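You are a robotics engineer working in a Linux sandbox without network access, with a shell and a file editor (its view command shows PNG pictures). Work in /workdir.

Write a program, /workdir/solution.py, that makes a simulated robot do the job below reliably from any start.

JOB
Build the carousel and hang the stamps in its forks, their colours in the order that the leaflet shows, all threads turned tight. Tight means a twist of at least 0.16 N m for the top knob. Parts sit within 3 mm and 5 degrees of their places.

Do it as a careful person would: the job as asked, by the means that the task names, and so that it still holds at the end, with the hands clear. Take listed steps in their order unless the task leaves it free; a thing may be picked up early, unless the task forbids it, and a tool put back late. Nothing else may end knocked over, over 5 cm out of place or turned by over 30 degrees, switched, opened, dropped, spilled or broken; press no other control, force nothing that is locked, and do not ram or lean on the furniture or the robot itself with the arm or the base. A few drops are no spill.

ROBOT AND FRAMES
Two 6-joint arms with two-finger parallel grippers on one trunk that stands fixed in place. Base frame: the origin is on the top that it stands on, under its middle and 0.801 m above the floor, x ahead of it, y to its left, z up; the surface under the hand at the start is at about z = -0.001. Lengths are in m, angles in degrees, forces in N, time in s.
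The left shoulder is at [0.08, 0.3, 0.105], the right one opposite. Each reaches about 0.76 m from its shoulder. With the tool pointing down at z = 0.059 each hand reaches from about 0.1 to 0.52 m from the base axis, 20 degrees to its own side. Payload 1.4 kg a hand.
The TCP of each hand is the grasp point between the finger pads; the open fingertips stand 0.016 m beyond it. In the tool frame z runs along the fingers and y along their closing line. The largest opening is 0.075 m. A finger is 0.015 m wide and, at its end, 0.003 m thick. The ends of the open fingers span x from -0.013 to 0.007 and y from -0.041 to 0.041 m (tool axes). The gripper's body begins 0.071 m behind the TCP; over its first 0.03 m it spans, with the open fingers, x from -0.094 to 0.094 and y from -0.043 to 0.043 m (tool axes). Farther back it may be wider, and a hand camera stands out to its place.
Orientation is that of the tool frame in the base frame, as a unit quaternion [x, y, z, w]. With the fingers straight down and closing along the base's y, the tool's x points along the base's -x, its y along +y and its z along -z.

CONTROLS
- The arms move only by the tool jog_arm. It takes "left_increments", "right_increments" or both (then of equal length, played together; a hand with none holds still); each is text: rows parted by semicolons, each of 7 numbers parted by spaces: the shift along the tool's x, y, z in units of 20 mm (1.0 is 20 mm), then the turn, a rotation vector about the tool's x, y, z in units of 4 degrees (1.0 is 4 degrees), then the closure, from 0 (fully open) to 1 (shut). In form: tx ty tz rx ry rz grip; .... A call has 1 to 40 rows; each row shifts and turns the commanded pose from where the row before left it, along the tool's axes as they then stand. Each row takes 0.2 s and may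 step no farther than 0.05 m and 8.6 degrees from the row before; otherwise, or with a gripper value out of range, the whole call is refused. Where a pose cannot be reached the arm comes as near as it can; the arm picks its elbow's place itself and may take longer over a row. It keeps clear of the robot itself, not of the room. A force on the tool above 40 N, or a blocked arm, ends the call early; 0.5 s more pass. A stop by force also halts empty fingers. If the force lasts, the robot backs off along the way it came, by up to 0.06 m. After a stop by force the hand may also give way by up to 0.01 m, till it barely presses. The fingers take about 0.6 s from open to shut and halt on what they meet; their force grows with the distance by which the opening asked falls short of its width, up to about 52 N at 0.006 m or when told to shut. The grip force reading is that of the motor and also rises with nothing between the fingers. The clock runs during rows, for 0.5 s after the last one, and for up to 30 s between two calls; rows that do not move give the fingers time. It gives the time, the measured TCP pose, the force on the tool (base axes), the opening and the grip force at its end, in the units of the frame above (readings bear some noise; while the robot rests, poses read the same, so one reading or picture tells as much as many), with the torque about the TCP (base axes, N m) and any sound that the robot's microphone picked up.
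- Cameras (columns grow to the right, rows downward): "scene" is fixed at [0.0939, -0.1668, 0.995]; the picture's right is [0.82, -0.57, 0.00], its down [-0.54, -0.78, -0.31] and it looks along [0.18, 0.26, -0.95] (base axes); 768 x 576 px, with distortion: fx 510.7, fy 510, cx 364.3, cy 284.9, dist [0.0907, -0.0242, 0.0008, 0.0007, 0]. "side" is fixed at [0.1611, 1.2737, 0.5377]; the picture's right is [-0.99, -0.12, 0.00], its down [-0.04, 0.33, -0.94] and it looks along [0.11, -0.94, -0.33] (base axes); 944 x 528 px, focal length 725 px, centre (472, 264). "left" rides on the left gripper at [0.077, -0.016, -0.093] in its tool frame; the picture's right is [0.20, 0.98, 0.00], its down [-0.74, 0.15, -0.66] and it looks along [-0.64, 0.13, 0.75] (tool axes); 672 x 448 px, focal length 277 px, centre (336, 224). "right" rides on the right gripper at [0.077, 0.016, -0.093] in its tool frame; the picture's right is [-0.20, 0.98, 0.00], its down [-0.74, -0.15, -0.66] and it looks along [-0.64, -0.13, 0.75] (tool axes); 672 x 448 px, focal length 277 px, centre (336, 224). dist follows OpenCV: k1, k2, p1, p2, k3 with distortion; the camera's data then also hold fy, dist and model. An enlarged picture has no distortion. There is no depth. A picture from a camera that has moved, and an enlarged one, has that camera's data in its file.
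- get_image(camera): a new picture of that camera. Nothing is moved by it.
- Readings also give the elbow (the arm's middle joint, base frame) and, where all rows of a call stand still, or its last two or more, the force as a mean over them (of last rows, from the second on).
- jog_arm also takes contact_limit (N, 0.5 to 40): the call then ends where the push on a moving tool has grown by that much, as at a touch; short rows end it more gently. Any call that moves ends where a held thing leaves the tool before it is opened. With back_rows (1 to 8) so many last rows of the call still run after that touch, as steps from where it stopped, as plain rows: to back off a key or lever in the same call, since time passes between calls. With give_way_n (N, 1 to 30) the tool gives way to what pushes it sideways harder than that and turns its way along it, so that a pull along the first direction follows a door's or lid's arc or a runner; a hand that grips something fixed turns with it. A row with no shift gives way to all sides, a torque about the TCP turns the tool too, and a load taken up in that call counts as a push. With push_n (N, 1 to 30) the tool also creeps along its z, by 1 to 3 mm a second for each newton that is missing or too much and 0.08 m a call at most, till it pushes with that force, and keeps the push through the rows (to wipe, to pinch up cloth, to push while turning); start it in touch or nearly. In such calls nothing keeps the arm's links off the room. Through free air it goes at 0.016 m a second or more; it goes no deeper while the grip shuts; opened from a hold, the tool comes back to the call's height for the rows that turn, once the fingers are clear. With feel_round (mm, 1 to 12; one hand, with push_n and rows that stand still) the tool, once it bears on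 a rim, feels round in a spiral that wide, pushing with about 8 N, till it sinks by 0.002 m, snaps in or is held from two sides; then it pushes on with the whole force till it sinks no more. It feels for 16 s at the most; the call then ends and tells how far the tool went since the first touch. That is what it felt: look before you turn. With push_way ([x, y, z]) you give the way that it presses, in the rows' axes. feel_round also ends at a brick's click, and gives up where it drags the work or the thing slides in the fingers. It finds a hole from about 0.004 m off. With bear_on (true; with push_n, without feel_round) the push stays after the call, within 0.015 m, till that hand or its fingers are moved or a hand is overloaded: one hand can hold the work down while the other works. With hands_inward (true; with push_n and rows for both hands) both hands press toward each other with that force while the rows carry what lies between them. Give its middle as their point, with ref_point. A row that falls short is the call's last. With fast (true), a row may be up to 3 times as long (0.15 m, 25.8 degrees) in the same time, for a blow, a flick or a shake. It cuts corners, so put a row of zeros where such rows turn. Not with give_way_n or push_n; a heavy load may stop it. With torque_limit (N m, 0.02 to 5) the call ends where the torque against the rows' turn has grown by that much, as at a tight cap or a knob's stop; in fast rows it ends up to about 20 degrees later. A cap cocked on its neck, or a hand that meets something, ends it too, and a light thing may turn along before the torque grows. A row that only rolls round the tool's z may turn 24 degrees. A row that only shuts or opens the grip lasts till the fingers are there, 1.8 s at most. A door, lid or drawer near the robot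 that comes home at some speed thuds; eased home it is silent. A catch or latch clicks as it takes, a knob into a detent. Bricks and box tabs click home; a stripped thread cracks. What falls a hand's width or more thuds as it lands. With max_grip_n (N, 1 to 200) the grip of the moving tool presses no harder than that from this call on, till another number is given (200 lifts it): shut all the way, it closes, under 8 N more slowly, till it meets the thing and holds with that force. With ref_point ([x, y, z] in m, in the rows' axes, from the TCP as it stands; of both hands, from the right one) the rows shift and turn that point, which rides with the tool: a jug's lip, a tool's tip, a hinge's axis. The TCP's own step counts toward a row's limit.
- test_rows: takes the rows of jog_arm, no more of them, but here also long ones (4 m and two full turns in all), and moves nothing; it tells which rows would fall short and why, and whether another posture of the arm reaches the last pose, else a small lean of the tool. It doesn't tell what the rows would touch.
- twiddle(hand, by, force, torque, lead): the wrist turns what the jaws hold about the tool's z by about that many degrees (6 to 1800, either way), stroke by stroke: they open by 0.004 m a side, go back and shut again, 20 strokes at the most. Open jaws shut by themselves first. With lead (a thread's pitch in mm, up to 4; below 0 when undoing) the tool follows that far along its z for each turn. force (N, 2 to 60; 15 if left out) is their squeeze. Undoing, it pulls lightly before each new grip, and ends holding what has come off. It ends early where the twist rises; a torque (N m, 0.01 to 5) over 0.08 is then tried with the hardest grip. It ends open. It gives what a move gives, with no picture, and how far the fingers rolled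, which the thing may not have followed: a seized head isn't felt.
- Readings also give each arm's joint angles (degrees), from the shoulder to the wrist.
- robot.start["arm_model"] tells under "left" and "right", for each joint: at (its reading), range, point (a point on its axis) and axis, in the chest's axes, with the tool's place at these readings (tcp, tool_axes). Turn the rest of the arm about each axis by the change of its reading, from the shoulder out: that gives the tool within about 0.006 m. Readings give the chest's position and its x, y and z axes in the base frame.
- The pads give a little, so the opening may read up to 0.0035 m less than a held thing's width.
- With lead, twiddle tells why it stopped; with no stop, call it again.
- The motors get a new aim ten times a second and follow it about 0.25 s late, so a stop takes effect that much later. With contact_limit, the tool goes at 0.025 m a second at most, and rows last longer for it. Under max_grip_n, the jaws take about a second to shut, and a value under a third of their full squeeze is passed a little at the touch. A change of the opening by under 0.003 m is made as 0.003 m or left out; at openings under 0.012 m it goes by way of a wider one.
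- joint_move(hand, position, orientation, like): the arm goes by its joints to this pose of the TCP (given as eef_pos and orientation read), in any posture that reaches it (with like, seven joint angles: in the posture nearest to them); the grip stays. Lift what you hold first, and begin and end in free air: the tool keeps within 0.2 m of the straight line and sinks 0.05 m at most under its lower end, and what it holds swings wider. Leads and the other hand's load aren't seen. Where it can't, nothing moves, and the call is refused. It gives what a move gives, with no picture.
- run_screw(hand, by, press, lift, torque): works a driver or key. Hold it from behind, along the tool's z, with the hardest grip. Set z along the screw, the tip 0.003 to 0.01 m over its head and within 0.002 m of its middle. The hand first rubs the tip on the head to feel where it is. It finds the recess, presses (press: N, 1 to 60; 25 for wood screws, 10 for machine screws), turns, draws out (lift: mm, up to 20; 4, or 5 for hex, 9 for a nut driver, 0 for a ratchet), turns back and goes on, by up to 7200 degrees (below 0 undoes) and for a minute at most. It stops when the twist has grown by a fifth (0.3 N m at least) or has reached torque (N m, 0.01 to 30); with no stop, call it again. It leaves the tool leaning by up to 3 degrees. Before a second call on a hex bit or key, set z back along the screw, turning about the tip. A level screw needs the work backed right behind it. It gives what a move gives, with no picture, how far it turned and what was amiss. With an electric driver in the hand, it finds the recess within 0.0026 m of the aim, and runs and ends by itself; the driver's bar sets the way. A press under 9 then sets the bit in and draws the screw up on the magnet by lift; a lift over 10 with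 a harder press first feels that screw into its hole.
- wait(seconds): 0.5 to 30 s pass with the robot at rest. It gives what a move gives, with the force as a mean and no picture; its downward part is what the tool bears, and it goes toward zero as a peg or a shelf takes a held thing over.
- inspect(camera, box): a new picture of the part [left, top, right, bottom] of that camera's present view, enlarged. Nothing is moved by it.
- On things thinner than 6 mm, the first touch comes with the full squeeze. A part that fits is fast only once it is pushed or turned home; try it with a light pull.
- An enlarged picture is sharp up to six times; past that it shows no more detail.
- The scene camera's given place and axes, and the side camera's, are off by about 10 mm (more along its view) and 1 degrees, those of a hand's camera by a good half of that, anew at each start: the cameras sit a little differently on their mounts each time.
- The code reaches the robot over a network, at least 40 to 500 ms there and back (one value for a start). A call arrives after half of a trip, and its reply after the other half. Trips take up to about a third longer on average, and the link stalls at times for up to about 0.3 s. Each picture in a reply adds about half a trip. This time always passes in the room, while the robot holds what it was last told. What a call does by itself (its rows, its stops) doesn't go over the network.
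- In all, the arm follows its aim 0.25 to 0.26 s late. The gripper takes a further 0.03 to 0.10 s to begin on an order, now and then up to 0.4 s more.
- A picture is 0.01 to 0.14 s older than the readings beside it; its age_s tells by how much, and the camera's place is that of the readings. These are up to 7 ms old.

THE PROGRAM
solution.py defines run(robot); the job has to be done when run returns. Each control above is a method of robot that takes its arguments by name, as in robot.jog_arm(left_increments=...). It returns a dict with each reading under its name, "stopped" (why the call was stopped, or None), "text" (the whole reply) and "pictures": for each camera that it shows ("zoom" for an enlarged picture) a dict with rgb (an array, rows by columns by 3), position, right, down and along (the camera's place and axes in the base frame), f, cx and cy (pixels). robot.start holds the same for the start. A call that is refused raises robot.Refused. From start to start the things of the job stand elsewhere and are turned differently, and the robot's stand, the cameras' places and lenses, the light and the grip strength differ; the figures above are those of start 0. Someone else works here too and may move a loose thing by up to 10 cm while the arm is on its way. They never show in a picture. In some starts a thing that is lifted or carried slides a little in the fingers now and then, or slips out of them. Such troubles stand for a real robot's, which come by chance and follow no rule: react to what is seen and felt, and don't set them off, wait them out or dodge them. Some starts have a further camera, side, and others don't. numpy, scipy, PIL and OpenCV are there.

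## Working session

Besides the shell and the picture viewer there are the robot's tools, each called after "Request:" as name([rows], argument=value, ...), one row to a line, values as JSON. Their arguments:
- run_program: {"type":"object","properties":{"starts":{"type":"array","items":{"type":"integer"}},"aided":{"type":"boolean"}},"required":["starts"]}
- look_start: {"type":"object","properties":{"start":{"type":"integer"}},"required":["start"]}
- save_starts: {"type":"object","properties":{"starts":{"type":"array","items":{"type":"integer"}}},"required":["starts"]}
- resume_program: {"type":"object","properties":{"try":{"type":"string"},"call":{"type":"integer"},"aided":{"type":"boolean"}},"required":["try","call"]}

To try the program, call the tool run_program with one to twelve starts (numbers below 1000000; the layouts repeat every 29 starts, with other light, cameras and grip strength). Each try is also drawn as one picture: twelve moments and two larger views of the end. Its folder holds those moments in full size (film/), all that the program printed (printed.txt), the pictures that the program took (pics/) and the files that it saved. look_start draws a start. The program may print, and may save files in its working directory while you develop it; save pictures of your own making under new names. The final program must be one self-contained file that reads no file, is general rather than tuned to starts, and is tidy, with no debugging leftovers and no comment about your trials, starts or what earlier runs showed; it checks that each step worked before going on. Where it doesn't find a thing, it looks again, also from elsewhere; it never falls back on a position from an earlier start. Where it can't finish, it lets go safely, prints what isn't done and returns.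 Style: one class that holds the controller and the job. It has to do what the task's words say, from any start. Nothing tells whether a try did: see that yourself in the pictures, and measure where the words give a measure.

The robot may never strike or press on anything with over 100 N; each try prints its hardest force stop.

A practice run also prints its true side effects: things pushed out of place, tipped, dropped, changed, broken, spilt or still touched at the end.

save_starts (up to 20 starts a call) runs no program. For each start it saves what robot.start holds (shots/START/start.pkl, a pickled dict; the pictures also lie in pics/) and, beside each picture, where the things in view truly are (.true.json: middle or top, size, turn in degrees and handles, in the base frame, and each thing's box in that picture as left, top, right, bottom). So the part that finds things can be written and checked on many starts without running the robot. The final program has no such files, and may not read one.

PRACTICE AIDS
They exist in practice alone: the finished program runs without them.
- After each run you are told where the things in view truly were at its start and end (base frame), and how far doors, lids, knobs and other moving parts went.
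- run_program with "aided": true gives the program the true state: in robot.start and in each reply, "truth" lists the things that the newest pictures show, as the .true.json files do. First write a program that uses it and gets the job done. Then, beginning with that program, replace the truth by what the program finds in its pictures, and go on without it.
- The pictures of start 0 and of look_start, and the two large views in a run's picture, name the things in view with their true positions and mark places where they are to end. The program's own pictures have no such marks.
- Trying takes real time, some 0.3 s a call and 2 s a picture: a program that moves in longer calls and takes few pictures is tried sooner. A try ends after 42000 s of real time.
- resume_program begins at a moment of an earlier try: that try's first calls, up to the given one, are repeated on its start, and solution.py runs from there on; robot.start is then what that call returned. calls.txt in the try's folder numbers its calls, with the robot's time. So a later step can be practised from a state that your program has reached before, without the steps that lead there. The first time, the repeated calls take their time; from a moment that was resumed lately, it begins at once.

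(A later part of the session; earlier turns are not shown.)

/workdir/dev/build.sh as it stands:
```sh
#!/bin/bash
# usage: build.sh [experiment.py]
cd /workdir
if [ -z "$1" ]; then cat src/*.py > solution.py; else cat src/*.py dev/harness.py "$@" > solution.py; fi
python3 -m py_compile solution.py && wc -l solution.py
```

```bash
cd /workdir && dev/build.sh && awk 'length>104' solution.py; cat src/00_head.py
```

```text
2573 solution.py
"""Build the stamp carousel and hang the stamps in the order that the leaflet shows.

The program calibrates its cameras and arms against each other, finds the parts
with the scene camera, reads the leaflet and then takes the leaflet's steps in
order. Every grasp and every fit is guided and checked by matching the parts'
outlines in the pictures of the two hand cameras.

Lengths are in metres and angles in degrees; the shapes are drawn in millimetres.
A pose is a 4 x 4 matrix in the base frame.
"""
import re
from collections import Counter
from contextlib import contextmanager, suppress
from functools import lru_cache, partial
from itertools import combinations, product
from types import SimpleNamespace as Record

import cv2
import numpy as np
from numpy.linalg import inv, norm
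from scipy.optimize import linear_sum_assignment
from scipy.sparse.csgraph import dijkstra
from scipy.spatial import ConvexHull, cKDTree
from scipy.spatial.distance import cdist
from scipy.spatial.transform import Rotation

MM = 0.001
X, Y, UP = np.eye(3)

# The robot.
SIDE = {"left": 1, "right": -1}
OTHER = {"left": "right", "right": "left"}
JOINT_RANGE = np.array([[-148, 148], [-88, 118], [28, 175], [-88, 88], [2, 178], [-118, 118]])
UPPER_ARM, FOREARM, FOREARM_BEND, WRIST = 0.264, 0.2523, 13.76, 0.0741
TOOL_SIDE, TOOL_LENGTH = 0.044, 0.1663
STIFFNESS = np.array([5, 5, 5, 0.24, 0.24, 0.24])  # N m for each degree
FULL_OPENING, IDLE_OPENING = 0.075, 0.046
SPREAD, NARROW, RELEASE = 0.016, 0.01, 0.009
FINGERTIPS = np.array([0.002, 0, 0.012])
SCENE_DOUBT = [0.012] * 3 + [1] * 3
HAND_DOUBT = [0.006] * 3 + [0.6] * 3 + [1, 1, 1, 3, 3, 3] + [0.004] * 3 + [0.3] * 3
SAG = [0, 1, 0, 0, 0, 0]
JOINT_PLAY = [0.07, 0.07, 0.07, 0.12, 0.12, 0.2]
VIEW_DOUBT = [0.0015] * 3 + [0.25] * 3
PARKING = ((132, 0.45, 0.22, 30), (80, 0.33, 0.22, 28))
CARRYING = (62, 0.33, 0.22, 28)
OUTLOOKS = ((0.2, 0.19, 14), (0.22, 0.28, 36))
MARGIN, FINGER_LEEWAY = 0.015, 0.004
BLOCKING_FORCE = 22  # N
WAYPOINTS = ((0.2, 0.2, 25), (0.24, 0.3, 48), (0.3, 0.34, 62))

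# The kit.
BOARD, PEGS = 0.008, 0.026
BOSS, SHOULDER, ROD_TOP = 0.022, 0.194, 0.207
TUBE, HUB, PLATE = 0.068, 0.018, 0.0026
UNDER_HEAD, WHEEL_ROOM = 0.0484, 0.102
KNOB_STEM = 0.007
ROCKING, RIGHTING = 2.2, 15
TIGHT = 0.16  # N m
PARTS = [("large wheel", "bottle green"), ("small wheel", "bottle green"), ("tube", "steel"),
         ("tube", "steel"), ("knob", "black")]
STACK = {"tube": TUBE, "large wheel": HUB, "small wheel": HUB, "knob": 0}
STEPS = (["tube", "large wheel"] + ["large stamp"] * 6 + ["tube", "small wheel", "knob"]
         + ["small stamp"] * 4)
FORKS = {"large wheel": 6, "small wheel": 4}
FORK_RADIUS = {"large wheel": 0.072, "small wheel": 0.041}
STAMP_PAINTS = {"red": (165, 56, 48), "orange": (205, 112, 48), "yellow": (208, 172, 56),
                "green": (70, 122, 72), "blue": (60, 90, 142), "black": (48, 45, 43),
                "white": (212, 204, 198), "purple": (100, 72, 124), "teal": (62, 130, 130),
                "pink": (210, 142, 152)}
PAINTS = {**STAMP_PAINTS, "bottle green": (45, 62, 48), "steel": (140, 138, 138)}
GREYS = ("black", "white", "steel")
WOOD, PAPER = (180, 150, 112), (215, 212, 196)

# For each kind of thing: the turn after which it looks the same, the height and radius of the
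# spot by which it is first noticed, and the ways in which it lies when it has fallen over.
KINDS = {
    "foot": Record(period=0, spot=0.012, radius=0.05, sure=0.47, falls=[]),
    "tube": Record(period=0, spot=0.065, radius=0.008, sure=0.5, falls=[(X, 90)]),
    "knob": Record(period=0, spot=0.022, radius=0.015, sure=0.62, falls=[(X, 71), (X, 90), (X, 180)]),
    "large wheel": Record(period=60, spot=0.009, radius=0.045, sure=0.55, falls=[]),
    "small wheel": Record(period=90, spot=0.009, radius=0.045, sure=0.55, falls=[]),
    "large stamp": Record(period=180, spot=0.057, radius=0.012, sure=0.5, falls=[(X, 88), (Y, 100)]),
    "small stamp": Record(period=180, spot=0.057, radius=0.012, sure=0.5, falls=[(X, 88), (Y, 92.5)]),
}

# How each kind is held: the height on it and its width there, the place of that point in the
# tool's frame, and the tool's tilts, the best first.
STEEP, CANTS = (14, 0, -14), (10, -10, 18, -18, 26, -26)
SHALLOW, TIPS = (0, 0, 0.008), (0, 0, 0.0095)
GRIPS = {
    "foot": Record(height=0.17, width=0.008, point=(-0.003, 0, 0), tilts=(42, 35, 50, 28)),
    "tube": Record(height=0.057, width=0.018, point=(0, 0, 0.004), tilts=(57, 50, 42, 28)),
    "knob": Record(height=0.023, width=0.0296, point=(-0.001, 0, 0.004), tilts=(40, 30, 47)),
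    "large wheel": Record(height=0.0145, width=0.024, point=(0.001, 0, 0.007), tilts=(42, 35, 28)),
    "small wheel": Record(height=0.0145, width=0.024, point=(0.001, 0, 0.007), tilts=(35, 42, 28)),
    "large stamp": Record(height=0.0595, width=0.024, point=SHALLOW, tilts=(28, 38, 48)),
    "small stamp": Record(height=0.0595, width=0.024, point=SHALLOW, tilts=(38, 28, 48)),
}
OTHER_HEIGHTS = {"tube": [0.04], "large stamp": [0.056, 0.01], "small stamp": [0.056, 0.01]}
LYING_TILTS = (-27, 40, -23, 32, -14, 14, 0)
LYING_TURNS = (0, 12, -12, 24, -24, 36, -36, 48, -48)
WIGGLES = ((-0.7, 0), (-1.5, 0), (-1.1, 0.7), (-1.1, -0.7), (0.3, 0), (-2.3, 0), (-2, 0.8), (-2, -0.8),
           (-0.1, 1), (-0.1, -1), (-1.1, 1.6), (-1.1, -1.6), (-3.2, 0), (1.3, 0))
GRASP_PLAY = [0.006] * 3 + [6] * 3
RAISED, SEATED = 0.009, -0.0025
PATIENCE = 16

# The pictures.
FAINT_EDGE, EDGE_DOUBT = 0.025, 0.00015
DIRECTIONS = 12
SEEN, CLEARLY_SEEN = 0.42, 0.62
DEPTHS, SLIDES = (0, -0.006, 0.006), (0.006, 0.012, 0.018)
MATCH_DOUBT = [0.0001] * 3 + [0.1] * 3
PLAY_ON_ROD = [0.0002] * 3 + [1, 1, 100]
RESTING = [0.006] * 3 + [0.7, 0.7, 6]


# ---------------------------------------------------------------------- poses

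def unit(v):
    v = np.asarray(v, float)
    return v / np.maximum(norm(v, axis=-1, keepdims=True), 1e-12)


def wrap(angle, period=360):
    return (angle + period / 2) % period - period / 2


def bearing(v):
    return np.degrees(np.arctan2(v[1], v[0]))


def heading(angle):
    return np.array([np.cos(np.radians(angle)), np.sin(np.radians(angle)), 0])


def shift(v):
    pose = np.eye(4)
    pose[:3, 3] = v
    return pose


def turn(axis, angle, about=(0, 0, 0)):
    """A turn about an axis through a point."""
    pose = np.eye(4)
    pose[:3, :3] = cv2.Rodrigues(unit(axis) * np.radians(angle))[0]
    pose[:3, 3] = about - pose[:3, :3] @ about
    return pose


def apply(pose, points):
    return np.asarray(points) @ pose[:3, :3].T + pose[:3, 3]


def nudge(pose, step):
    """The pose shifted by step[:3] and turned on the spot by the rotation vector step[3:]."""
    return shift(step[:3]) @ turn(step[3:], norm(step[3:]), pose[:3, 3]) @ pose


def offset(pose, goal):
    """The step by which nudge takes the pose to the goal."""
    spin = Rotation.from_matrix(goal[:3, :3] @ pose[:3, :3].T).as_rotvec(degrees=True)
    return np.r_[goal[:3, 3] - pose[:3, 3], spin]


def leverage(arm):
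    """The matrix that turns a small step of a body into that of a point so far from it."""
    matrix = np.eye(6)
    matrix[:3, 3:] = np.radians(np.cross(np.eye(3), arm)).T
    return matrix


def lean(pose):
    return np.degrees(np.arccos(np.clip(pose[2, 2], -1, 1)))


def is_lying(pose):
    return 40 < lean(pose) < 140


def is_aslant(pose):
    return 4 < lean(pose) < 176


def upright(pose):
    """The pose turned by the shortest way till its z points up."""
    return turn(np.cross(pose[:3, 2], UP), lean(pose), pose[:3, 3]) @ pose


def tool_pose(point, facing, tilt, roll=0):
    """The tool at a point, facing a bearing, its fingers raised by tilt from straight down."""
    return shift(point) @ turn(UP, facing) @ turn(Y, 180 - tilt) @ turn(UP, roll)


def withdrawn(tool, back, up):
    """The tool, or each of an array of tools, moved level against the way it faces, and up."""
    moved = tool.copy()
    moved[..., :3, 3] += back * unit(np.cross(UP, tool[..., :3, 1])) + up * UP
    return moved


def obliqueness(tools, entries):
    """The cost of tools that do not face the way in from a level entry, and so see it badly."""
    ways = unit(entries * (1, 1, 0))
    aslant = norm(ways, axis=-1) - (unit(np.cross(UP, tools[..., :3, 1])) * ways).sum(-1)
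    return np.where(aslant < 1.2, 4 * aslant + 10 * aslant ** 2, np.inf)


def table_goal(pose, cost, back=0.01):
    return Record(pose=pose, cost=cost, spin=0, entry=0.04 * UP, exit=(back, 0.04))


def picking_path(tool):
    """The tool's poses for a grasp: hovering over all that stands, before the thing and at it."""
    before = tool @ shift(-0.024 * UP)
    return [shift(np.clip(0.14 - before[2, 3], 0.01, 0.06) * UP) @ before, before, tool]


# ----------------------------------------------------------------- kinematics

def arm_base(hand):
    return np.array([0.06, 0.3 * SIDE[hand], 0.105])


def arm_frames(hand, joints):
    """The frame at each joint, with the tool's pose last, and the joints' axes."""
    side, pose, frames, axes = SIDE[hand], shift(arm_base(hand)), [], []
    links = [(-side * UP, 0.02 * X), (Y, UPPER_ARM * UP),
             (Y, apply(turn(Y, -FOREARM_BEND), FOREARM * UP)), (Y, WRIST * UP),
             (-side * X, 0 * X), (-side * UP, TOOL_SIDE * X + TOOL_LENGTH * UP)]
    for (axis, link), angle in zip(links, joints - np.array([0, 0, 0, 0, 90, 0])):
        pose = pose @ turn(axis, angle)
        frames.append(pose)
        axes.append(pose[:3, :3] @ axis)
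        pose = pose @ shift(link)
    return np.array(frames + [pose]), np.array(axes)


def arm_joints(hand, pose):
    """The six joint angles that bring the tool to a pose, or to each of an array of poses."""
    side = SIDE[hand]
    wrist = (shift(-arm_base(hand)) @ pose @ (-TOOL_SIDE, 0, -TOOL_LENGTH, 1)).T
    swing = np.arctan2(wrist[1], wrist[0])
    x, y, up = np.swapaxes(pose.T[:3, :3], 0, 1)
    out, left = x * np.cos(swing) + y * np.sin(swing), y * np.cos(swing) - x * np.sin(swing)
    pitch, yaw = np.arctan2(out[2], -up[2]), np.arcsin(np.clip(left[2], -1, 1))
    reach = np.hypot(wrist[0], wrist[1]) - 0.02 - WRIST * np.sin(pitch)
    height = wrist[2] + WRIST * np.cos(pitch)
    fold = (reach ** 2 + height ** 2 - UPPER_ARM ** 2 - FOREARM ** 2) / (2 * UPPER_ARM * FOREARM)
    bend = np.arccos(np.clip(fold, -1, 1))
    shoulder = np.arctan2(reach, height) - np.arctan2(FOREARM * np.sin(bend),
                                                      UPPER_ARM + FOREARM * np.cos(bend))
    elbow = bend + np.radians(FOREARM_BEND)
    back = -out * np.cos(pitch) - up * np.sin(pitch)
    return wrap(np.degrees([-side * swing, shoulder, elbow, np.pi - pitch - shoulder - elbow,
                            np.pi / 2 + side * yaw, side * np.arctan2(back[1], back[0])])).T


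def joint_margin(joints):
    return np.minimum(joints - JOINT_RANGE[:, 0], JOINT_RANGE[:, 1] - joints).min(-1)


def strain(joints, leeway=0):
    """How awkward a posture is; without bound where it is out of the joints' range."""
    margin = np.minimum(joint_margin(joints), (joints[..., 2] - JOINT_RANGE[2, 0]) / 2.5) + leeway
    terms = [np.maximum(joints[..., 1] - 15, 0) / 25, (joints[..., 4] - 90) / 60, joints[..., 5] / 100,
             np.maximum(14 - margin, 0) / 6]
    return np.where(margin > 5, np.square(terms).sum(0), np.inf)


def posture(hand, outward, reach, height, tilt):
    """The joints with the arm swung outward by an angle and the tool so far out, up and tilted."""
    way = outward * SIDE[hand]
    place = arm_base(hand) * (1, 1, 0) + reach * heading(way) + height * UP
    return arm_joints(hand, tool_pose(place, way, tilt))


def parked(hand):
    return posture(hand, *PARKING[0])


def pressing(hand, joints, force):
    """The aim at which the soft joints stay in a posture and press straight down with a force."""
    frames, axes = arm_frames(hand, joints)
    return joints - force * np.cross(axes, frames[-1, :3, 3] - frames[:6, :3, 3])[:, 2] / STIFFNESS


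def travel(start, end):
    """About how far the hand moves from one posture to another."""
    return norm(np.radians(end - start) * (0.35, 0.4, 0.35, 0.25, 0.17, 0.12), axis=-1)


def steps_through(hand, postures):
    """The tool's steps, each in its own axes, from posture to posture."""
    poses = [arm_frames(hand, joints)[0][-1] for joints in postures]
    return np.array([offset(np.eye(4), inv(a) @ b) for a, b in zip(poses, poses[1:])])


def increments(hand, steps, opening):
    """The steps as the argument that jog_arm and test_rows take."""
    rows = [(*step[:3] / 0.02, *step[3:] / 4, 1 - opening / FULL_OPENING) for step in steps]
    return {hand + "_increments": "; ".join(" ".join(f"{value:.5f}" for value in row) for row in rows)}
```

```bash
cd /workdir && cat src/60_job.py
```

```text
    # --------------------------------------------------------------------- the job

    def prepare(self):
        """Calibrate, read the leaflet and find the kit."""
        points = self.calibrate()
        self.machines = machines_in(self.look("scene", 0.4 * X, 0.7))
        self.order = self.read_leaflet(points)
        for wheel, colours in self.order.items():
            for colour in colours:
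                self.new_thing(wheel.replace("wheel", "stamp"), colour)
        for kind, paint in PARTS:
            self.new_thing(kind, paint)
        self.take_stock()

    def shows(self, view, thing):
        """Whether a view shows a thing where it is believed to be; None if that place is hidden."""
        match = self.match(view, thing)
        painted = has_its_paint(view, thing, match.pose, self.screens(view, thing))
        return painted and bool(match.score > SEEN)

    def find_turn(self, view, wheel):
        """Turn the belief about a wheel till it, with its stamps, agrees best with a view."""
        def merit(angle):
            with self.supposing(wheel, self.foot, self.pose_of(wheel) @ turn(UP, angle)):
                guesses = [(thing, *rough_match(view, thing.kind, self.pose_of(thing), (), 0.004))
                           for thing in [wheel] + self.held_by(wheel)]
            return 0.1 * (abs(angle) < 20) + sum(score * (1 + bool(has_its_paint(view, thing, pose)))
                                                 for thing, score, pose in guesses)

        wheel.pose = upright(wheel.pose) @ turn(UP, max(range(-180, 180, 3), key=merit))

    def review_carousel(self):
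        """Find the carousel and the turn of its wheels anew. Return what seems gone from it."""
        wheels = [thing for thing in self.fitted() if thing.kind in FORKS]
        for _ in range(2):
            middle = apply(self.foot.pose, 0.1 * UP)
            view = self.look("scene", middle, 0.125)
            for wheel in wheels:
                self.find_turn(view, wheel)
            seen = self.measure(["scene"], None, [self.foot] + wheels, middle, 0.125)
            if seen or not self.find(self.foot, self.tiles()):
                break
            self.foot.pose = shift(self.foot.pose[:3, 3] * (1, 1, 0))
        return [thing for thing in self.fitted() if (thing.doubtful and not self.shows(view, thing))
                or ("stamp" in thing.kind and self.shows(view, thing) is False)]

    def outlooks(self):
        """Sets of views of the work top: the scene camera's, then those of the hands' cameras."""
        for berth in PARKING:
            self.park(berth)
            yield self.tiles()
        for hand, outward in product(SIDE, (55, 20, -15, -50)):
            self.rest(OTHER[hand])
            postures = [posture(hand, outward, *shape) for shape in OUTLOOKS]
            joints = next((joints for joints in postures if self.route(hand, joints)
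                           and self.clearance(hand, joints, self.obstacles(hand)) > 0.03), None)
            if joints is not None and not self.load(hand):
                self.go(hand, joints, FULL_OPENING)
                base, way = arm_base(hand) * (1, 1, 0), heading(outward * SIDE[hand])
                yield [self.look(hand, base + reach * way, 0.15) for reach in (0.2, 0.33, 0.48)]

    def take_stock(self):
        """Find the carousel and all loose things anew.

        A thing that is hidden counts as being where it was last seen, unless it was missed there.
        """
        self.park()
        before = {thing.number: thing.pose for thing in self.known()
                  if not (thing.holder or thing.misses) and thing.pose[2, 3] < BOARD + PEGS}
        sought = self.loose() + self.review_carousel()
        for thing in self.loose():
            thing.pose = None
        for views in self.outlooks():
            sought = [thing for thing in sought if not self.find(thing, views)]
            for thing in list(sought):
                pose = before.get(thing.number)
                if pose is not None and self.allows(thing, apply(pose, KINDS[thing.kind].spot * UP)):
                    thing.pose = pose
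                    sought.remove(thing)
            if views[0].camera == "scene":
                self.note_pegs(views)
            if all(thing.holder and not thing.doubtful for thing in sought):
                break
        for thing in sought:
            thing.misses = thing.misses[-1:]
        self.unseen, self.floor, self.caution = sought, PEGS, 0
        self.unchecked = sorted(self.known(), key=lambda thing: not is_lying(thing.pose))

    def steps_left(self):
        steps = list(STEPS)
        for thing in self.fitted():
            steps.remove(thing.kind)
        return steps

    def fit_one(self, kind):
        """Take the next action that brings a thing of a kind nearer to its place."""
        things = [thing for thing in self.known() if thing.kind == kind and thing not in self.fitted()]
        loads = list(filter(None, map(self.load, SIDE)))
        if not things:
            raise RuntimeError(f"a {kind} is nowhere to be seen")
        plans = [self.plan(thing, self.goals(thing)) for thing in loads or things if thing in things]
        plan = min(filter(None, plans), key=lambda plan: plan.cost, default=None)
        if plan is None:
            moved = any(self.set_aside(thing, thing in things) for thing in loads or things)
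            if not (moved or any(map(self.make_room, loads or things))):
                raise RuntimeError(f"the {things[0].name} cannot be brought to its place")
        elif plan.goal.spin:
            if not self.spin_wheel(plan.goal.wheel, plan.goal.spin):
                raise RuntimeError(f"the {plan.goal.wheel.name} cannot be turned")
        elif not loads:
            self.pick(plan)
        elif kind in STACK:
            self.slide_on(plan.thing, plan.goal)
        else:
            self.hang(plan.thing, plan.goal)

    def settle_doubt(self, thing):
        """Look again at a part on the rod, or set a hanging stamp straight."""
        if thing.kind in STACK:
            for hand in SIDE:
                self.watch(hand, self.rod_top())
            self.confirm_on_rod(list(SIDE), thing)
        else:
            self.straighten(thing)

    def tidy_up(self):
        """Move a thing that lies, is cramped or would get out of reach. Tell whether there was one."""
        while self.unchecked and not any(map(self.load, SIDE)):
            thing = self.unchecked.pop(0)
            if thing.holder or thing.kind in FORKS or thing.moves > 3:
                continue
            if thing is self.foot:
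                if len(self.fitted()) < 2 and self.headroom(thing.pose[:3, 3]) < WHEEL_ROOM:
                    thing.moves += 1
                    self.shift_foot()
                    return True
            elif is_lying(thing.pose) or not self.stays_in_reach(thing):
                thing.moves += 1
                if self.set_aside(thing):
                    self.unchecked.insert(0, thing)
                    return True
        return False

    def act(self):
        """Take the next action. Tell whether there was anything left to do."""
        doubtful = [thing for thing in self.fitted() if thing.doubtful]
        step = next(iter(self.steps_left()), "")
        if not self.order:
            self.prepare()
        elif doubtful:
            self.settle_doubt(doubtful[0])
        elif self.part("knob") in self.fitted() and not self.tight:
            self.screw_down()
        elif self.stirred and self.inspections < 4 and "stamp" not in step:
            self.inspect_stamps()
        elif not step:
            return False
        elif not self.tidy_up():
            self.fit_one(step)
        return True

    def build(self):
        """Work through the leaflet's steps. Take stock after any trouble, and at the end."""
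        actions, unsure = Counter(), False
        while max(actions.values(), default=0) < PATIENCE:
            actions[len(self.steps_left())] += 1
            try:
                if unsure and self.order:
                    self.take_stock()
                busy = self.act()
                if unsure and not busy:
                    return
                unsure = not busy
            except self.troubles as trouble:
                print(f"Looking again: {trouble}.")
                unsure = True
                for arm in self.arms.values():
                    arm.setbacks.append(arm.errand)

    def finish(self):
        """Put down what is still held, move the hands clear and tell what is not done."""
        for hand in SIDE:
            with suppress(*self.troubles):
                if self.load(hand):
                    self.set_aside(self.load(hand))
            with suppress(*self.troubles):
                self.rest(hand)
        undone = [f"{count} x {kind} not fitted" for kind, count in Counter(self.steps_left()).items()]
        undone += [f"the {thing.name} is not surely in its place" for thing in self.fitted()
                   if thing.doubtful or thing in self.unseen]
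        undone += ["the knob is not tight"] * (not self.tight)
        print("Not done: " + "; ".join(undone) + "." if undone else "The carousel is built and filled.")


def run(robot):
    builder = CarouselBuilder(robot)
    builder.build()
    builder.finish()
```

```bash
cd /workdir && sed -n 1,300p src/50_handle.py
```

```text
    # ------------------------------------------------------------------- planning

    def stack_height(self):
        return BOSS + sum(STACK[thing.kind] for thing in self.held_by(self.foot))

    def rod_goals(self, thing):
        """Where a part may be let go on the rod: as low as the gripper's body allows."""
        height, period = self.stack_height(), KINDS[thing.kind].period or 10
        falls = [ROD_TOP - 0.004 - height] if thing.kind == "knob" else np.arange(0.001, 0.056, 0.006)
        first = bearing(self.foot.pose[:3, 3] - arm_base("left")) + period / 2
        return [Record(pose=shift(self.foot.pose[:3, 3] + (height + fall) * UP) @ turn(UP, first + yaw),
                       cost=fall / 0.01 + abs(wrap(yaw, period)) / 10, spin=0,
                       entry=(ROD_TOP + 0.018 - height - fall) * UP, exit=(0.06, 0.005))
                for yaw in range(0, 360, 10) for fall in falls if height + fall < ROD_TOP - 0.003]

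    def fork_goals(self, stamp):
        """Where a stamp may be hung, each with the spin that its wheel needs beforehand."""
        wheel = self.part(stamp.kind.replace("stamp", "wheel"))
        colours, period = self.order[wheel.kind], KINDS[wheel.kind].period
        forks, spins, goals = range(0, 360, period), [0], []
        for other in self.held_by(wheel):
            steps = colours.index(stamp.paint) - colours.index(other.paint)
            forks, spins = [other.goal.fork + steps * period], range(-150, 181, 30)
        bother = 30 if in_hand(stamp) else 4
        for fork, spin, side in product(forks, spins, (90, -90)):
            seat = shift(FORK_RADIUS[wheel.kind] * heading(fork) + (PLATE - UNDER_HEAD) * UP)
            seat = seat @ turn(UP, fork + side)
            frame = upright(self.pose_of(wheel)) @ turn(UP, spin)
            goals.append(Record(pose=frame @ seat, cost=bother * bool(spin) + abs(spin) / 50, spin=spin,
                                entry=0.034 * frame[:3, :3] @ heading(fork) + RAISED * UP,
                                exit=(0.025, 0.03), wheel=wheel, fork=fork, seat=seat))
        return goals

    def goals(self, thing):
        return self.rod_goals(thing) if thing.kind in STACK else self.fork_goals(thing)

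    def plan(self, thing, goals, grips=None):
        """The best hand, grasp and goal for bringing a thing to one of the goals, or None."""
        if in_hand(thing):
            as_held = 0, 0, self.tool(thing.holder), thing.pose
            return self.plan_with(thing, goals, thing.grip, [as_held])
        pose = self.pose_of(thing)
        for grip in grips or grips_for(thing.kind, pose)[:1 if thing.holder else None]:
            ways = grasps_for(thing.kind, pose, grip)
            plan = ways and self.plan_with(thing, goals, grip, ways)
            if plan:
                return plan
        return None

    def plan_with(self, thing, goals, grip, ways):
        """The cheapest way to take a grip and reach a goal with room all round, or None."""
        @lru_cache(maxsize=None)
        def obstacles(hand, spin):
            body = goals[0].wheel if spin else self.foot
            with self.supposing(body, body.holder, self.pose_of(body) @ turn(UP, spin)):
                return self.obstacles(hand, [thing] + self.fitted() * (thing is self.foot), True)

        @lru_cache(maxsize=None)
        def crowding(hand, joints, opening, spin, grasp):
            load = grasp is not None and Record(kind=thing.kind, pose=grasps[grasp])
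            gap = self.clearance(hand, np.array(joints), obstacles(hand, spin), opening, load)
            return (max(0.018 - gap, 0) / 0.007) ** 2 if gap > (0.003 if held else 0.0055) else np.inf

        held, best = in_hand(thing), Record(cost=np.inf)
        reaches = lru_cache(maxsize=None)(self.reaches)
        grasp_costs, openings, tools, grasps = map(np.array, zip(*ways))
        taking = np.array([picking_path(tool) for tool in tools])
        seats = np.array([goal.pose for goal in goals]) @ inv(grasps)[:, None]
        entries = np.array([shift(goal.entry) for goal in goals])
        placing = np.stack([seats, entries @ seats, withdrawn(seats, *goals[0].exit)], 2)
        goal_costs = obliqueness(seats, entries[:, :3, 3]) + [goal.cost for goal in goals]
        for hand in [thing.holder] if held else [hand for hand in SIDE if not self.load(hand)]:
            take, place = self.joints_for(hand, taking), self.joints_for(hand, placing)
            costs = (strain(place, 4 * held) + self.dislike(hand, place)).max(-1) + goal_costs
            if not held:
                costs += (grasp_costs + (strain(take) + self.dislike(hand, take)).max(-1))[:, None]
            for i, j in zip(*np.unravel_index(np.argsort(costs, axis=None), costs.shape)):
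                cost = costs[i, j]
                if cost >= best.cost:
                    break
                approach = [] if held else take[i]
                checks = [(joints, openings[i], 0, None) for joints in approach]
                checks += [(joints, grip.width + RELEASE, goals[j].spin, grasp)
                           for joints, grasp in zip(place[i, j], (None, i, None))]
                for joints, *state in checks:
                    if cost < best.cost:
                        cost += crowding(hand, tuple(joints.round(1)), *state)
                lowest_first = [*approach[::-1], place[i, j, 0]]
                if cost < best.cost and all(reaches(hand, tuple(joints)) for joints in lowest_first):
                    best = Record(cost=cost, hand=hand, thing=thing, tool=tools[i], grasp=grasps[i],
                                  grip=grip, opening=openings[i], goal=goals[j])
        return best if best.cost < np.inf else None

    # -------------------------------------------------------------------- picking

    def see(self, hand, thing):
        """Measure a thing with a hand's camera. Tell whether it was there."""
        shape = shape_of(thing.kind)
        point = apply(self.pose_of(thing), shape.middle)
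        return bool(self.measure([hand], thing, [], point, min(shape.size + 0.018, 0.075)))

    def pick(self, plan, lift=0.04):
        """Take a thing as planned and lift it, unless it turns out to stand on its other end."""
        hand, thing, arm, grip = plan.hand, plan.thing, self.arms[plan.hand], plan.grip
        thing.grip = grip
        self.rest(OTHER[hand])
        self.go(hand, self.joints_for(hand, picking_path(plan.tool)[0]), plan.opening)
        self.put(thing, thing.holder, plan.tool @ plan.grasp)
        spot = apply(self.pose_of(thing), grip.height * UP)
        for stage in (1, 2):
            if not self.see(hand, thing):
                thing.misses.append(apply(self.pose_of(thing), KINDS[thing.kind].spot * UP))
                raise RuntimeError(f"the {thing.name} is not where it was")
            if lean(inv(plan.tool @ plan.grasp) @ self.pose_of(thing)) > 90:
                return
            path = picking_path(shift(apply(self.pose_of(thing), grip.height * UP) - spot) @ plan.tool)
            arm.way_out = path[stage - 1::-1]
            if not self.steer(hand, path[stage], slack=3 - stage):
                raise RuntimeError(f"the hand met something on its way to the {thing.name}")
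        self.set_opening(hand, 0)
        if not self.holds(hand, thing):
            self.set_opening(hand, plan.opening)
            raise RuntimeError(f"the fingers missed the {thing.name}")
        self.put(thing, hand, self.pose_of(thing))
        thing.misses, arm.way_out = [], [shift(lift * UP) @ path[2]]
        self.back_out(hand)
        if not self.see(hand, thing):
            raise RuntimeError(f"the {thing.name} lies askew in the fingers")

    def let_go(self, hand, goal):
        self.release(hand)
        self.arms[hand].way_out = [withdrawn(self.tool(hand), *goal.exit)]
        with suppress(RuntimeError):
            self.back_out(hand)

    @contextmanager
    def placing(self, thing, goal):
        """Carry a thing to a goal's entry. Let go at the end, also if it slipped in by itself."""
        hand, grasp = thing.holder, thing.pose
        self.rest(OTHER[hand])
        self.go(hand, self.joints_for(hand, shift(goal.entry) @ goal.pose @ inv(grasp)))
        self.see(hand, thing)
        if norm(offset(grasp, thing.pose) / GRASP_PLAY) > 1 and not self.plan(thing, [goal]):
            raise RuntimeError(f"the {thing.name} has shifted in the fingers")
        try:
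            yield hand
        except RuntimeError:
            if self.load(hand):
                raise
        self.let_go(hand, goal)

    # ------------------------------------------------------------ parts on the rod

    def rod_top(self):
        return apply(self.foot.pose, ROD_TOP * UP)

    def watch(self, hand, point):
        """Bring a free hand's camera to where it sees a point from nearby."""
        outward = SIDE[hand] * bearing(point - arm_base(hand))
        obstacles, distance, choices = self.obstacles(hand), norm((point - arm_base(hand))[:2]), []
        gaps, asides, tilts = (0.15, 0.19, 0.23, 0.11), (0, 15, -15, 30, -30, 42), (48, 40, 56)
        for gap, aside, tilt in product(gaps, asides, tilts):
            joints = posture(hand, outward + aside, max(distance - gap, 0.15), point[2] + 0.035, tilt)
            room = self.clearance(hand, joints, obstacles, FULL_OPENING)
            if joint_margin(joints) > 4 and room > 0.02:
                faults = np.abs([gap - 0.16, aside, tilt - 47, max(0.04 - room, 0)])
                cost = sum(faults / (0.03, 20, 20, 0.004)) + self.dislike(hand, joints)
                choices.append((cost, tuple(joints)))
        for _, joints in sorted(choices)[:6]:
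            with suppress(RuntimeError):
                return self.go(hand, np.array(joints), FULL_OPENING)

    def on_axis(self, thing, height):
        """The tool's pose that holds its load on the rod's axis at a height."""
        on_foot = upright(inv(self.foot.pose) @ self.pose_of(thing))
        on_foot[:3, 3] = height * UP
        return self.foot.pose @ on_foot @ inv(thing.pose)

    def sight_rod(self, hand, thing):
        """Measure a held part against the rod's top, and return its pose in the foot's frame."""
        below = self.held_by(self.foot) if thing.kind == "knob" else []
        parts = [self.foot] + [other for other in below if other.kind == "small wheel"]
        seen = self.measure([hand, OTHER[hand]], thing, parts, self.rod_top(), 0.055)
        if thing not in seen or len(seen) < 2:
            raise RuntimeError(f"the {thing.name} is not seen at the rod")
        return inv(self.foot.pose) @ self.pose_of(thing)

    def centre_over_rod(self, hand, thing):
        """Bring a held part's bore right over the rod's top."""
        for number in range(8):
            seen = self.sight_rod(hand, thing)
            if number and norm(seen[:2, 3]) < (0.7 + 0.1 * number) * MM and lean(seen) < 1.2:
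                return
            self.steer(hand, self.on_axis(thing, ROD_TOP + 0.005), 0.003)
        raise RuntimeError(f"the {thing.name} does not come to rest over the rod")

    def let_down(self, hand, thing, low, stride):
        """Lower a part along the rod. Where it catches, lift it and try a little to one side."""
        high, left = self.height_of(thing), self.tool(hand)[:3, 1]
        for ahead, aside in WIGGLES:
            wiggle = shift((aside * left + ahead * np.cross(left, UP)) * MM)
            for height in np.linspace(high, low, int(abs(high - low) / stride) + 2):
                went = self.glide(hand, wiggle @ self.on_axis(thing, height), stride / 2)
                if not went or self.height_of(thing) > height + 0.0025 + stride / 6:
                    high = self.height_of(thing) + 0.005
                    break
            else:
                return True
        return False

    def slide_on(self, thing, goal):
        """Put a held part over the rod and let it down to its place."""
        low = (goal.pose - self.foot.pose)[2, 3]
        with self.placing(thing, goal) as hand:
            self.watch(OTHER[hand], self.rod_top())
            self.centre_over_rod(hand, thing)
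            self.arms[hand].way_out = [shift(0.012 * UP) @ self.tool(hand)]
            self.let_down(hand, thing, max(low, ROD_TOP - 0.008), 0.0035)
            seen = self.sight_rod(hand, thing)
            if seen[2, 3] > max(low, ROD_TOP - 0.006) + 0.003 or norm(seen[:2, 3]) > 0.0025:
                raise RuntimeError(f"the {thing.name} did not go over the rod")
            for height, stride in ((SHOULDER - 0.006, 0.0035), (low, 0.015)):
                if low < ROD_TOP - 0.008 and not self.let_down(hand, thing, max(low, height), stride):
                    if self.height_of(thing) > min(low + 0.02, SHOULDER - 0.004):
                        raise RuntimeError(f"the {thing.name} sticks on the rod")
        self.put_on_rod(thing, ROD_TOP - 0.005 if thing.kind == "knob" else self.stack_height())
        self.confirm_on_rod([hand, OTHER[hand]], thing)

    def put_on_rod(self, thing, height):
        self.put(thing, self.foot, upright(self.pose_of(thing)))
        thing.pose[:3, 3] = height * UP

    def confirm_on_rod(self, cameras, thing):
        """Check that one of the cameras sees a part on the rod where it is believed to sit."""
        height, thing.doubtful = thing.pose[2, 3], True
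        for camera in cameras:
            view = self.look(camera, apply(self.pose_of(thing), STACK[thing.kind] * UP), 0.055)
            match = self.match(view, thing)
            if match.score > 0.52 and norm(match.step[:3]) < 0.009 and lean(match.pose) < 6:
                self.put(thing, self.foot, match.pose)
                self.put_on_rod(thing, height)
                thing.doubtful = False
                return
        raise RuntimeError(f"the {thing.name} is not in its place")

    # ------------------------------------------------------------------- the knob

    def at_knob(self, facing, tilt, up=0):
        point = apply(self.pose_of(self.part("knob")), (GRIPS["knob"].height + up) * UP)
        return tool_pose(point, facing, tilt) @ inv(shift(GRIPS["knob"].point))

    def best_stroke(self):
        """The hand, the tilt and the clockwise facings of the longest stroke on the knob."""
        strokes = []
        for hand, tilt in product(SIDE, (28, 34, 40, 46)):
            obstacles = self.obstacles(hand, [self.part("knob")], True)
            middle, facings = bearing(self.foot.pose[:3, 3] - arm_base(hand)), set()
            for way in (1, -1):
                for facing in middle + way * np.arange(0, 61, 7.5):
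                    joints, above = (self.joints_for(hand, self.at_knob(facing, tilt, up))
                                     for up in (0, 0.03))
                    if (min(joint_margin(joints), joint_margin(above) + 5) < 8
                            or self.clearance(hand, joints, obstacles, 0.04) < 0.012):
                        break
                    facings.add(facing)
            reach = norm(self.foot.pose[:3, 3] - arm_base(hand))
            strokes.append((len(facings) - tilt / 20 - 5 * reach, hand, tilt, sorted(facings)[::-1]))
        _, hand, tilt, facings = max(strokes)
        if len(facings) < 5:
            raise RuntimeError("the knob cannot be reached for turning")
        return hand, tilt, facings

    def thread_left(self, hand):
        """Measure the carousel's place, and how high the knob still stands over the small wheel."""
        knob, wheel = self.part("knob"), self.part("small wheel")
        seen = self.measure([hand], knob, [wheel], apply(self.foot.pose, 0.195 * UP), 0.055)
        self.put_on_rod(knob, knob.pose[2, 3])
        if len(seen) < 2:
            raise RuntimeError("the knob is not seen on the rod")
        return knob.pose[2, 3] - self.stack_height()

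    def stroke(self, hand, tilt, facings, push, rows):
        """Grip the knob and turn it, pressing down so that the foot stays put.

        Return the twists that were read, one for every so many rows.
        """
        knob, twists = self.part("knob"), []
        self.steer(hand, self.at_knob(facings[0], tilt), slack=1.4)
        self.set_opening(hand, 0)
        gripped = self.holds(hand, knob)
        postures = [self.joints_for(hand, self.at_knob(facing, tilt)) for facing in facings]
        if gripped:
            aims = [pressing(hand, joints, push) for joints in postures]
            self.play(hand, aims[:1], 0.005)
            for first in range(1, len(aims), rows):
                self.play(hand, aims[first:first + rows], 0.06)
                twists.append(self.reply[hand + "_torque"][2])
            self.play(hand, postures[-1:], 0.005)
        self.set_opening(hand, IDLE_OPENING)
```

```bash
cd /workdir && sed -n 300,600p src/50_handle.py
```

```text
        self.set_opening(hand, IDLE_OPENING)
        if not gripped:
            raise RuntimeError("the fingers missed the knob")
        return twists

    def screw_down(self):
        """Turn the knob home, stroke by stroke, till it takes well over the twist asked for."""
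        hand, tilt, facings = self.best_stroke()
        arm, running = self.arms[hand], []
        self.rest(OTHER[hand])
        self.go(hand, self.joints_for(hand, self.at_knob(facings[0], tilt, 0.03)))
        arm.way_out = [self.tool(hand)]
        for _ in range(70):
            left, friction = self.thread_left(hand), np.percentile(running or [0], 40)
            if len(running) > 3 and running[-1] > friction + 0.75 * TIGHT:
                slowly = np.linspace(facings[0], facings[0] - 18, 7)
                twist = np.median(self.stroke(hand, tilt, slowly, 11, 1)[2:]) - friction
                self.glide(hand, self.at_knob(facings[0], tilt))
                if twist > 1.6 * TIGHT:
                    self.tight = min(left, self.thread_left(hand)) < 0.002
                    break
            running += self.stroke(hand, tilt, facings, 6, len(facings) if left > 0.0015 else 4)
            way_back = [self.joints_for(hand, self.at_knob(facing, tilt)) for facing in facings[::-1]]
            self.play(hand, way_back, 0.06)
        self.back_out(hand)
        if not self.tight:
            raise RuntimeError("the knob does not go tight")

    # ------------------------------------------------------------------ the stamps

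    def at_fork(self, stamp, goal, out, up):
        """The tool's pose that holds a stamp so far outside and above its seat."""
        wheel = self.pose_of(goal.wheel)
        head = upright(wheel @ goal.seat @ shift(UNDER_HEAD * UP))
        away = out * unit(wheel[:3, :3] @ heading(goal.fork) * (1, 1, 0)) + up * UP
        return shift(away) @ head @ shift(-UNDER_HEAD * UP) @ inv(stamp.pose)

    def sight_fork(self, cameras, stamp, goal):
        """Measure a stamp against its wheel, and return the step from its seat to where it is."""
        head = shift(UNDER_HEAD * UP)
        point = (apply(self.pose_of(stamp), 0.036 * UP) * 2 + self.pose_of(goal.wheel)[:3, 3]) / 3
        if len(self.measure(cameras, stamp, [goal.wheel], point, 0.07)) < 2:
            raise RuntimeError(f"the {stamp.name} is not seen at the {goal.wheel.name}")
        return offset(goal.seat @ head, inv(self.pose_of(goal.wheel)) @ self.pose_of(stamp) @ head)

    def lower_into_fork(self, hand, stamp, goal):
        """Bring a held stamp's neck up against the inner end of its fork, and its head down on it."""
        self.arms[hand].way_out = [self.at_fork(stamp, goal, out, RAISED) for out in (0, 0.034)]
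        self.sight_fork([hand], stamp, goal)
        self.steer(hand, self.at_fork(stamp, goal, SEATED, 0.003), 0.003)
        self.glide(hand, self.at_fork(stamp, goal, SEATED - MM, 0.0005), 0.002)

    def put_in_fork(self, stamp, goal):
        self.put(stamp, goal.wheel, self.pose_of(stamp))
        stamp.goal, stamp.doubtful, self.stirred = goal, True, True

    def confirm_hung(self, cameras, stamp):
        """Check that a stamp hangs in its fork. It is left doubtful if it needs setting straight."""
        goal = stamp.goal
        miss = self.sight_fork(cameras, stamp, goal)
        if norm(miss[:3]) > 0.016:
            raise RuntimeError(f"the {stamp.name} is not in its fork")
        camera = inv(self.pose_of(goal.wheel)) @ self.camera_pose(cameras[0])
        sight = apply(stamp.pose, UNDER_HEAD * UP) - camera[:3, 3]
        outward = (miss[:3] - sight * miss[2] / min(sight[2], -0.03)) @ heading(goal.fork)
        leeway = 0.0013 if "scene" in cameras else 0.0019
        errors = outward / leeway, norm(miss[:3]) / 0.006, norm(miss[3:5]) / 4, abs(miss[5]) / 3.3
        stamp.doubtful = max(errors) > 1 + 0.1 * stamp.rounds
        stamp.rounds += stamp.doubtful

    def hang(self, stamp, goal):
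        """Slide a held stamp's neck into its fork from outside, and let its head down on it."""
        with self.placing(stamp, goal) as hand:
            for _ in range(2):
                if abs(self.sight_fork([hand], stamp, goal)[:3] @ heading(goal.fork + 90)) > 0.016:
                    raise RuntimeError(f"the {goal.wheel.name} has turned")
                self.steer(hand, self.at_fork(stamp, goal, 0.025, RAISED), 0.004)
            self.arms[hand].way_out = [self.tool(hand)]
            self.glide(hand, self.at_fork(stamp, goal, 0.0015, RAISED), 0.003)
            self.lower_into_fork(hand, stamp, goal)
        self.put_in_fork(stamp, goal)
        self.inspections = 0
        self.confirm_hung([hand], stamp)

    def leading_plan(self, stamp, spin):
        return self.plan(stamp, [goal for goal in self.fork_goals(stamp)
                                 if goal.spin == spin and goal.seat[:3, 0] @ stamp.pose[:3, 0] > 0])

    def lead_round(self, stamps, spin):
        """Take one of the hanging stamps, spin its wheel by it and set it straight in its fork."""
        plans = [self.leading_plan(stamp, spin) for stamp in stamps]
        plan = min(filter(None, plans), key=lambda plan: plan.cost, default=None)
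        if plan is None:
            return False
        hand, stamp, goal = plan.hand, plan.thing, plan.goal
        try:
            self.pick(plan, 0.005)
            self.sight_fork([hand], stamp, goal)
            if not self.plan(stamp, [goal]):
                raise RuntimeError(f"the {stamp.name} has turned in the fingers")
            start, axis = self.at_fork(stamp, goal, 0.0025, 0.005), self.foot.pose[:3, 3]
            self.play(hand, [self.joints_for(hand, turn(UP, angle, axis) @ start)
                             for angle in np.linspace(0, spin, abs(spin) // 3 + 1)])
            place = (inv(self.pose_of(goal.wheel)) @ self.pose_of(stamp))[:3, 3]
            goal.wheel.pose = goal.wheel.pose @ turn(UP, bearing(place) - goal.fork)
            self.lower_into_fork(hand, stamp, goal)
        finally:
            self.let_go(hand, goal)
            self.put_in_fork(stamp, goal)
        self.confirm_hung([hand], stamp)
        return True

    def spin_wheel(self, wheel, spin):
        """Spin a wheel by an angle, or as far toward it as one grasp allows. Tell whether one did."""
        spins = [int(np.clip(spin, -most, most)) for most in (90, 60, 30)]
        return any(self.lead_round(self.held_by(wheel), spin) for spin in spins)

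    def straighten(self, stamp):
        """Set a hanging stamp straight, or spin it toward where a hand can do so."""
        def within_reach(spin):
            with self.supposing(wheel, self.foot, self.pose_of(wheel) @ turn(UP, spin)):
                return self.leading_plan(stamp, 0)

        wheel = stamp.holder
        if not self.lead_round([stamp], 0):
            spin = next(filter(within_reach, (60, -60, 90, -90, 120, -120, 150, -150, 180)), None)
            if not (spin and self.spin_wheel(wheel, spin)):
                stamp.doubtful = False

    def inspect_stamps(self):
        """Measure the hanging stamps from above and from three sides, as work may have moved them."""
        self.stirred, self.inspections = False, self.inspections + 1
        self.park()
        self.review_carousel()
        for hands in ([], list(SIDE)):
            for hand in hands:
                self.watch(hand, apply(self.foot.pose, self.stack_height() * UP))
            for stamp in [one for one in self.fitted() if "stamp" in one.kind and not one.doubtful]:
                try:
                    self.confirm_hung(["scene"] + hands, stamp)
                except RuntimeError:
                    stamp.pose = stamp.goal.seat

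    # ------------------------------------------------------------- setting aside

    def free_places(self, thing):
        """The best places on the work top that look flat and have room, each after its cost."""
        size = shape_of(thing.kind).size
        grid = np.array(list(product(np.arange(0.16, 0.42, 0.02), np.arange(-0.42, 0.5, 0.02), [0.0])))
        tree = cKDTree(np.vstack([apply(self.pose_of(other), shape_of(other.kind).cloud)[:, :2]
                                  for other in self.known() if other is not thing]))
        room = np.min([tree.query(grid[:, :2])[0], norm(grid - self.foot.pose[:3, 3], axis=1) - 0.09]
                      + [distance_to(self.fixtures, grid + up * UP) for up in (0, 0.13)], 0) - size
        self.park()
        uneven = uneven_places(self.look("scene", np.array([0.28, 0.04, 0]), 0.45))
        flat = np.array([cKDTree(points[::3]).query(grid)[0] for points in uneven])
        costs = (np.maximum(0.1 - room, 0) / 0.015 + norm(grid - (0.25, 0, 0), axis=1) / 0.08
                 + (1, 2, 3) @ (np.maximum(size + 0.02 - flat, 0) / 0.025 + 4 * (flat < 0.022)))
        places = []
        for k in np.argsort(costs):
            if room[k] > 0.015 and all(norm(grid[k] - other) > 0.08 for _, other in places):
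                places.append((costs[k], grid[k]))
        return places[:6]

    def table_goals(self, thing, places, rest):
        """The ways to set a thing down at the places. Laying it adds the cost of standing it up."""
        goals, lying = [], is_lying(rest)
        for (cost, place), yaw in product(places, range(0, 360, 20 if lying else 10)):
            goals.append(table_goal(shift(place + BOARD * UP) @ turn(UP, yaw) @ rest, cost))
            if lying:
                with self.supposing(thing, None, goals[-1].pose):
                    standing = self.table_goals(thing, [(0, place)], np.eye(4))
                    plan = self.plan(thing, standing, grips_for(thing.kind, thing.pose)[:1])
                goals[-1].cost += plan.cost if plan else 30
        return goals

    def set_aside(self, thing, to_be_fitted=False, grips=None):
        """Stand a thing at a free place, if asked at one from which it can be fitted.

        What cannot be stood up at once is laid there. Tell whether it could be done.
        """
        def fits_from(place):
            with self.supposing(thing, None, shift(place)):
                if to_be_fitted:
                    return self.plan(thing, self.goals(thing))
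                return self.stays_in_reach(thing)

        if not (thing.holder or grips or self.can_lift(thing)):
            return False
        places = self.free_places(thing)
        places = [pair for pair in places if fits_from(pair[1])] or places * bool(thing.holder)
        kind, pose = thing.kind, self.pose_of(thing)
        tipped = turn(self.frame_of(thing.holder)[:3, 1], -90 * (lean(pose) > 140)) @ pose
        rests = [np.eye(4), nearest_rest(kind, tipped), set_down(kind, pose)]
        if kind == "knob" and is_lying(pose):
            rests.insert(1, set_down(kind, turn(np.cross(UP, pose[:3, 2]), RIGHTING) @ upright(pose)))
        for rest in rests if places else ():
            goals = self.table_goals(thing, places, rest)
            plan = self.plan(thing, goals, grips)
            if plan:
                if not thing.holder:
                    self.pick(plan)
                    plan = thing.holder and self.plan(thing, goals)
                if plan:
                    self.put_down(thing, plan.goal)
                return True
        return False

    def make_room(self, thing):
        """Move a cramped thing by a canted grip, or the carousel or a neighbour away from it.

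        Tell whether anything was moved.
        """
        if thing.holder:
            return False
        grips = grips_for(thing.kind, thing.pose, True)
        beside = [table_goal(shift(0.012 * heading(angle)) @ thing.pose, 0, 0)
                  for angle in range(0, 360, 60)]
        if self.plan(thing, beside, grips) and self.set_aside(thing, grips=grips):
            return True
        others = [other for other in self.loose() if other.pose is not None]
        places = [apply(other.pose, shape_of(other.kind).middle) * (1, 1, 0) for other in others]
        place = places[others.index(thing)]
        rod_is_free = self.stack_height() < GRIPS["foot"].height
        if rod_is_free and norm(place - self.foot.pose[:3, 3]) < 1.25 * WHEEL_ROOM:
            self.shift_foot(places)
            return True
        gaps = norm(places - place, axis=1)
        return any(self.set_aside(others[k]) for k in gaps.argsort()[1:]
                   if gaps[k] < 0.12 and others[k].kind not in FORKS)

    def can_lift(self, thing):
        return bool(self.plan(thing, [table_goal(self.pose_of(thing), 0, 0)]))

    def stays_in_reach(self, thing):
        """Whether a loose thing can still be lifted when the carousel has grown to its full size."""
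        sweep = self.new_thing("sweep", None)
        sweep.pose = self.foot.pose
        try:
            return self.can_lift(thing)
        finally:
            self.things.remove(sweep)

    def put_down(self, thing, goal):
        """Lower a held thing till the work top bears it, and let go."""
        with self.placing(thing, goal) as hand:
            for height in np.arange(0.005, -0.015, -0.002):
                tool = shift(height * UP) @ goal.pose @ inv(thing.pose)
                if not self.glide(hand, tool, 0.005):
                    raise RuntimeError(f"the {hand} arm cannot get down to the work top")
                if height < 0 and self.tool(hand)[2, 3] > tool[2, 3] + 0.0025:
                    break
        if lean(thing.pose) < 2 * RIGHTING:
            thing.pose = upright(thing.pose)
        if not self.see(hand, thing):
            raise RuntimeError(f"the {thing.name} did not stay where it was put")

    def headroom(self, places, neighbours=()):
        """How much room a carousel has at the places, from fixtures, shoulders and neighbours."""
        return np.min([distance_to(self.fixtures, places + up * UP) for up in (0.1, 0.135, 0.2)]
                      + [norm(places - arm_base(hand), axis=-1) - 0.148 for hand in SIDE]
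                      + [norm(places - neighbour, axis=-1) - 0.015 for neighbour in neighbours], 0)

    def foot_goals(self, neighbours):
        """The best places near the foot that look flat and have room for the wheels."""
        here, ticks = self.foot.pose[:3, 3], np.linspace(-0.1, 0.1, 21)
        self.park()
        view, grid = self.look("scene", here, 0.2), here + block(ticks, ticks, [0])
        uneven = uneven_places(view)[2]
        for thing in [self.foot] + self.fitted():
            uneven = uneven[~hidden(uneven, view.eye, thing.kind, self.pose_of(thing), 0.008)]
        bumps = cKDTree(uneven).query_ball_point(grid, 0.066, return_length=True)
        lack = np.maximum(1.3 * WHEEL_ROOM - self.headroom(grid, neighbours), 0)
        costs = np.sqrt(bumps) + lack / 0.004 + norm(grid - here, axis=1) / 0.02
        return [table_goal(shift(grid[k]), costs[k], 0.04) for k in costs.argsort()[:8]]

    def shift_foot(self, neighbours=()):
        """Take the carousel by its rod, and stand it nearby where it has more room."""
        foot, here = self.foot, self.foot.pose[:3, 3]
        plan = self.plan(foot, self.foot_goals(neighbours))
        if plan is None:
            raise RuntimeError("the foot is cramped and cannot be moved")
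        try:
            self.pick(plan, 0.012)
            tool = shift(plan.goal.pose[:3, 3] - here) @ plan.tool
            self.steer(plan.hand, shift(0.003 * UP) @ tool, 0.004)
            self.glide(plan.hand, shift(-0.003 * UP) @ tool, 0.002)
        finally:
            place = apply(self.tool(plan.hand), plan.grip.point) if foot.holder else foot.pose[:3, 3]
            self.let_go(plan.hand, plan.goal)
            foot.pose = shift(place * (1, 1, 0))
        self.take_stock()
```

```bash
cd /workdir && dev/build.sh && cp solution.py dev/final_056.py && rm -rf dev/src_056 && cp -r src dev/src_056 && python3 -m pyflakes solution.py 2>&1 | head; grep -n "open(\|pickle\|truth" solution.py; df -h /workdir | tail -1
```

```text
2573 solution.py
python3.13: No module named pyflakes
/dev/vda        252G   26G   56G  32% /
```

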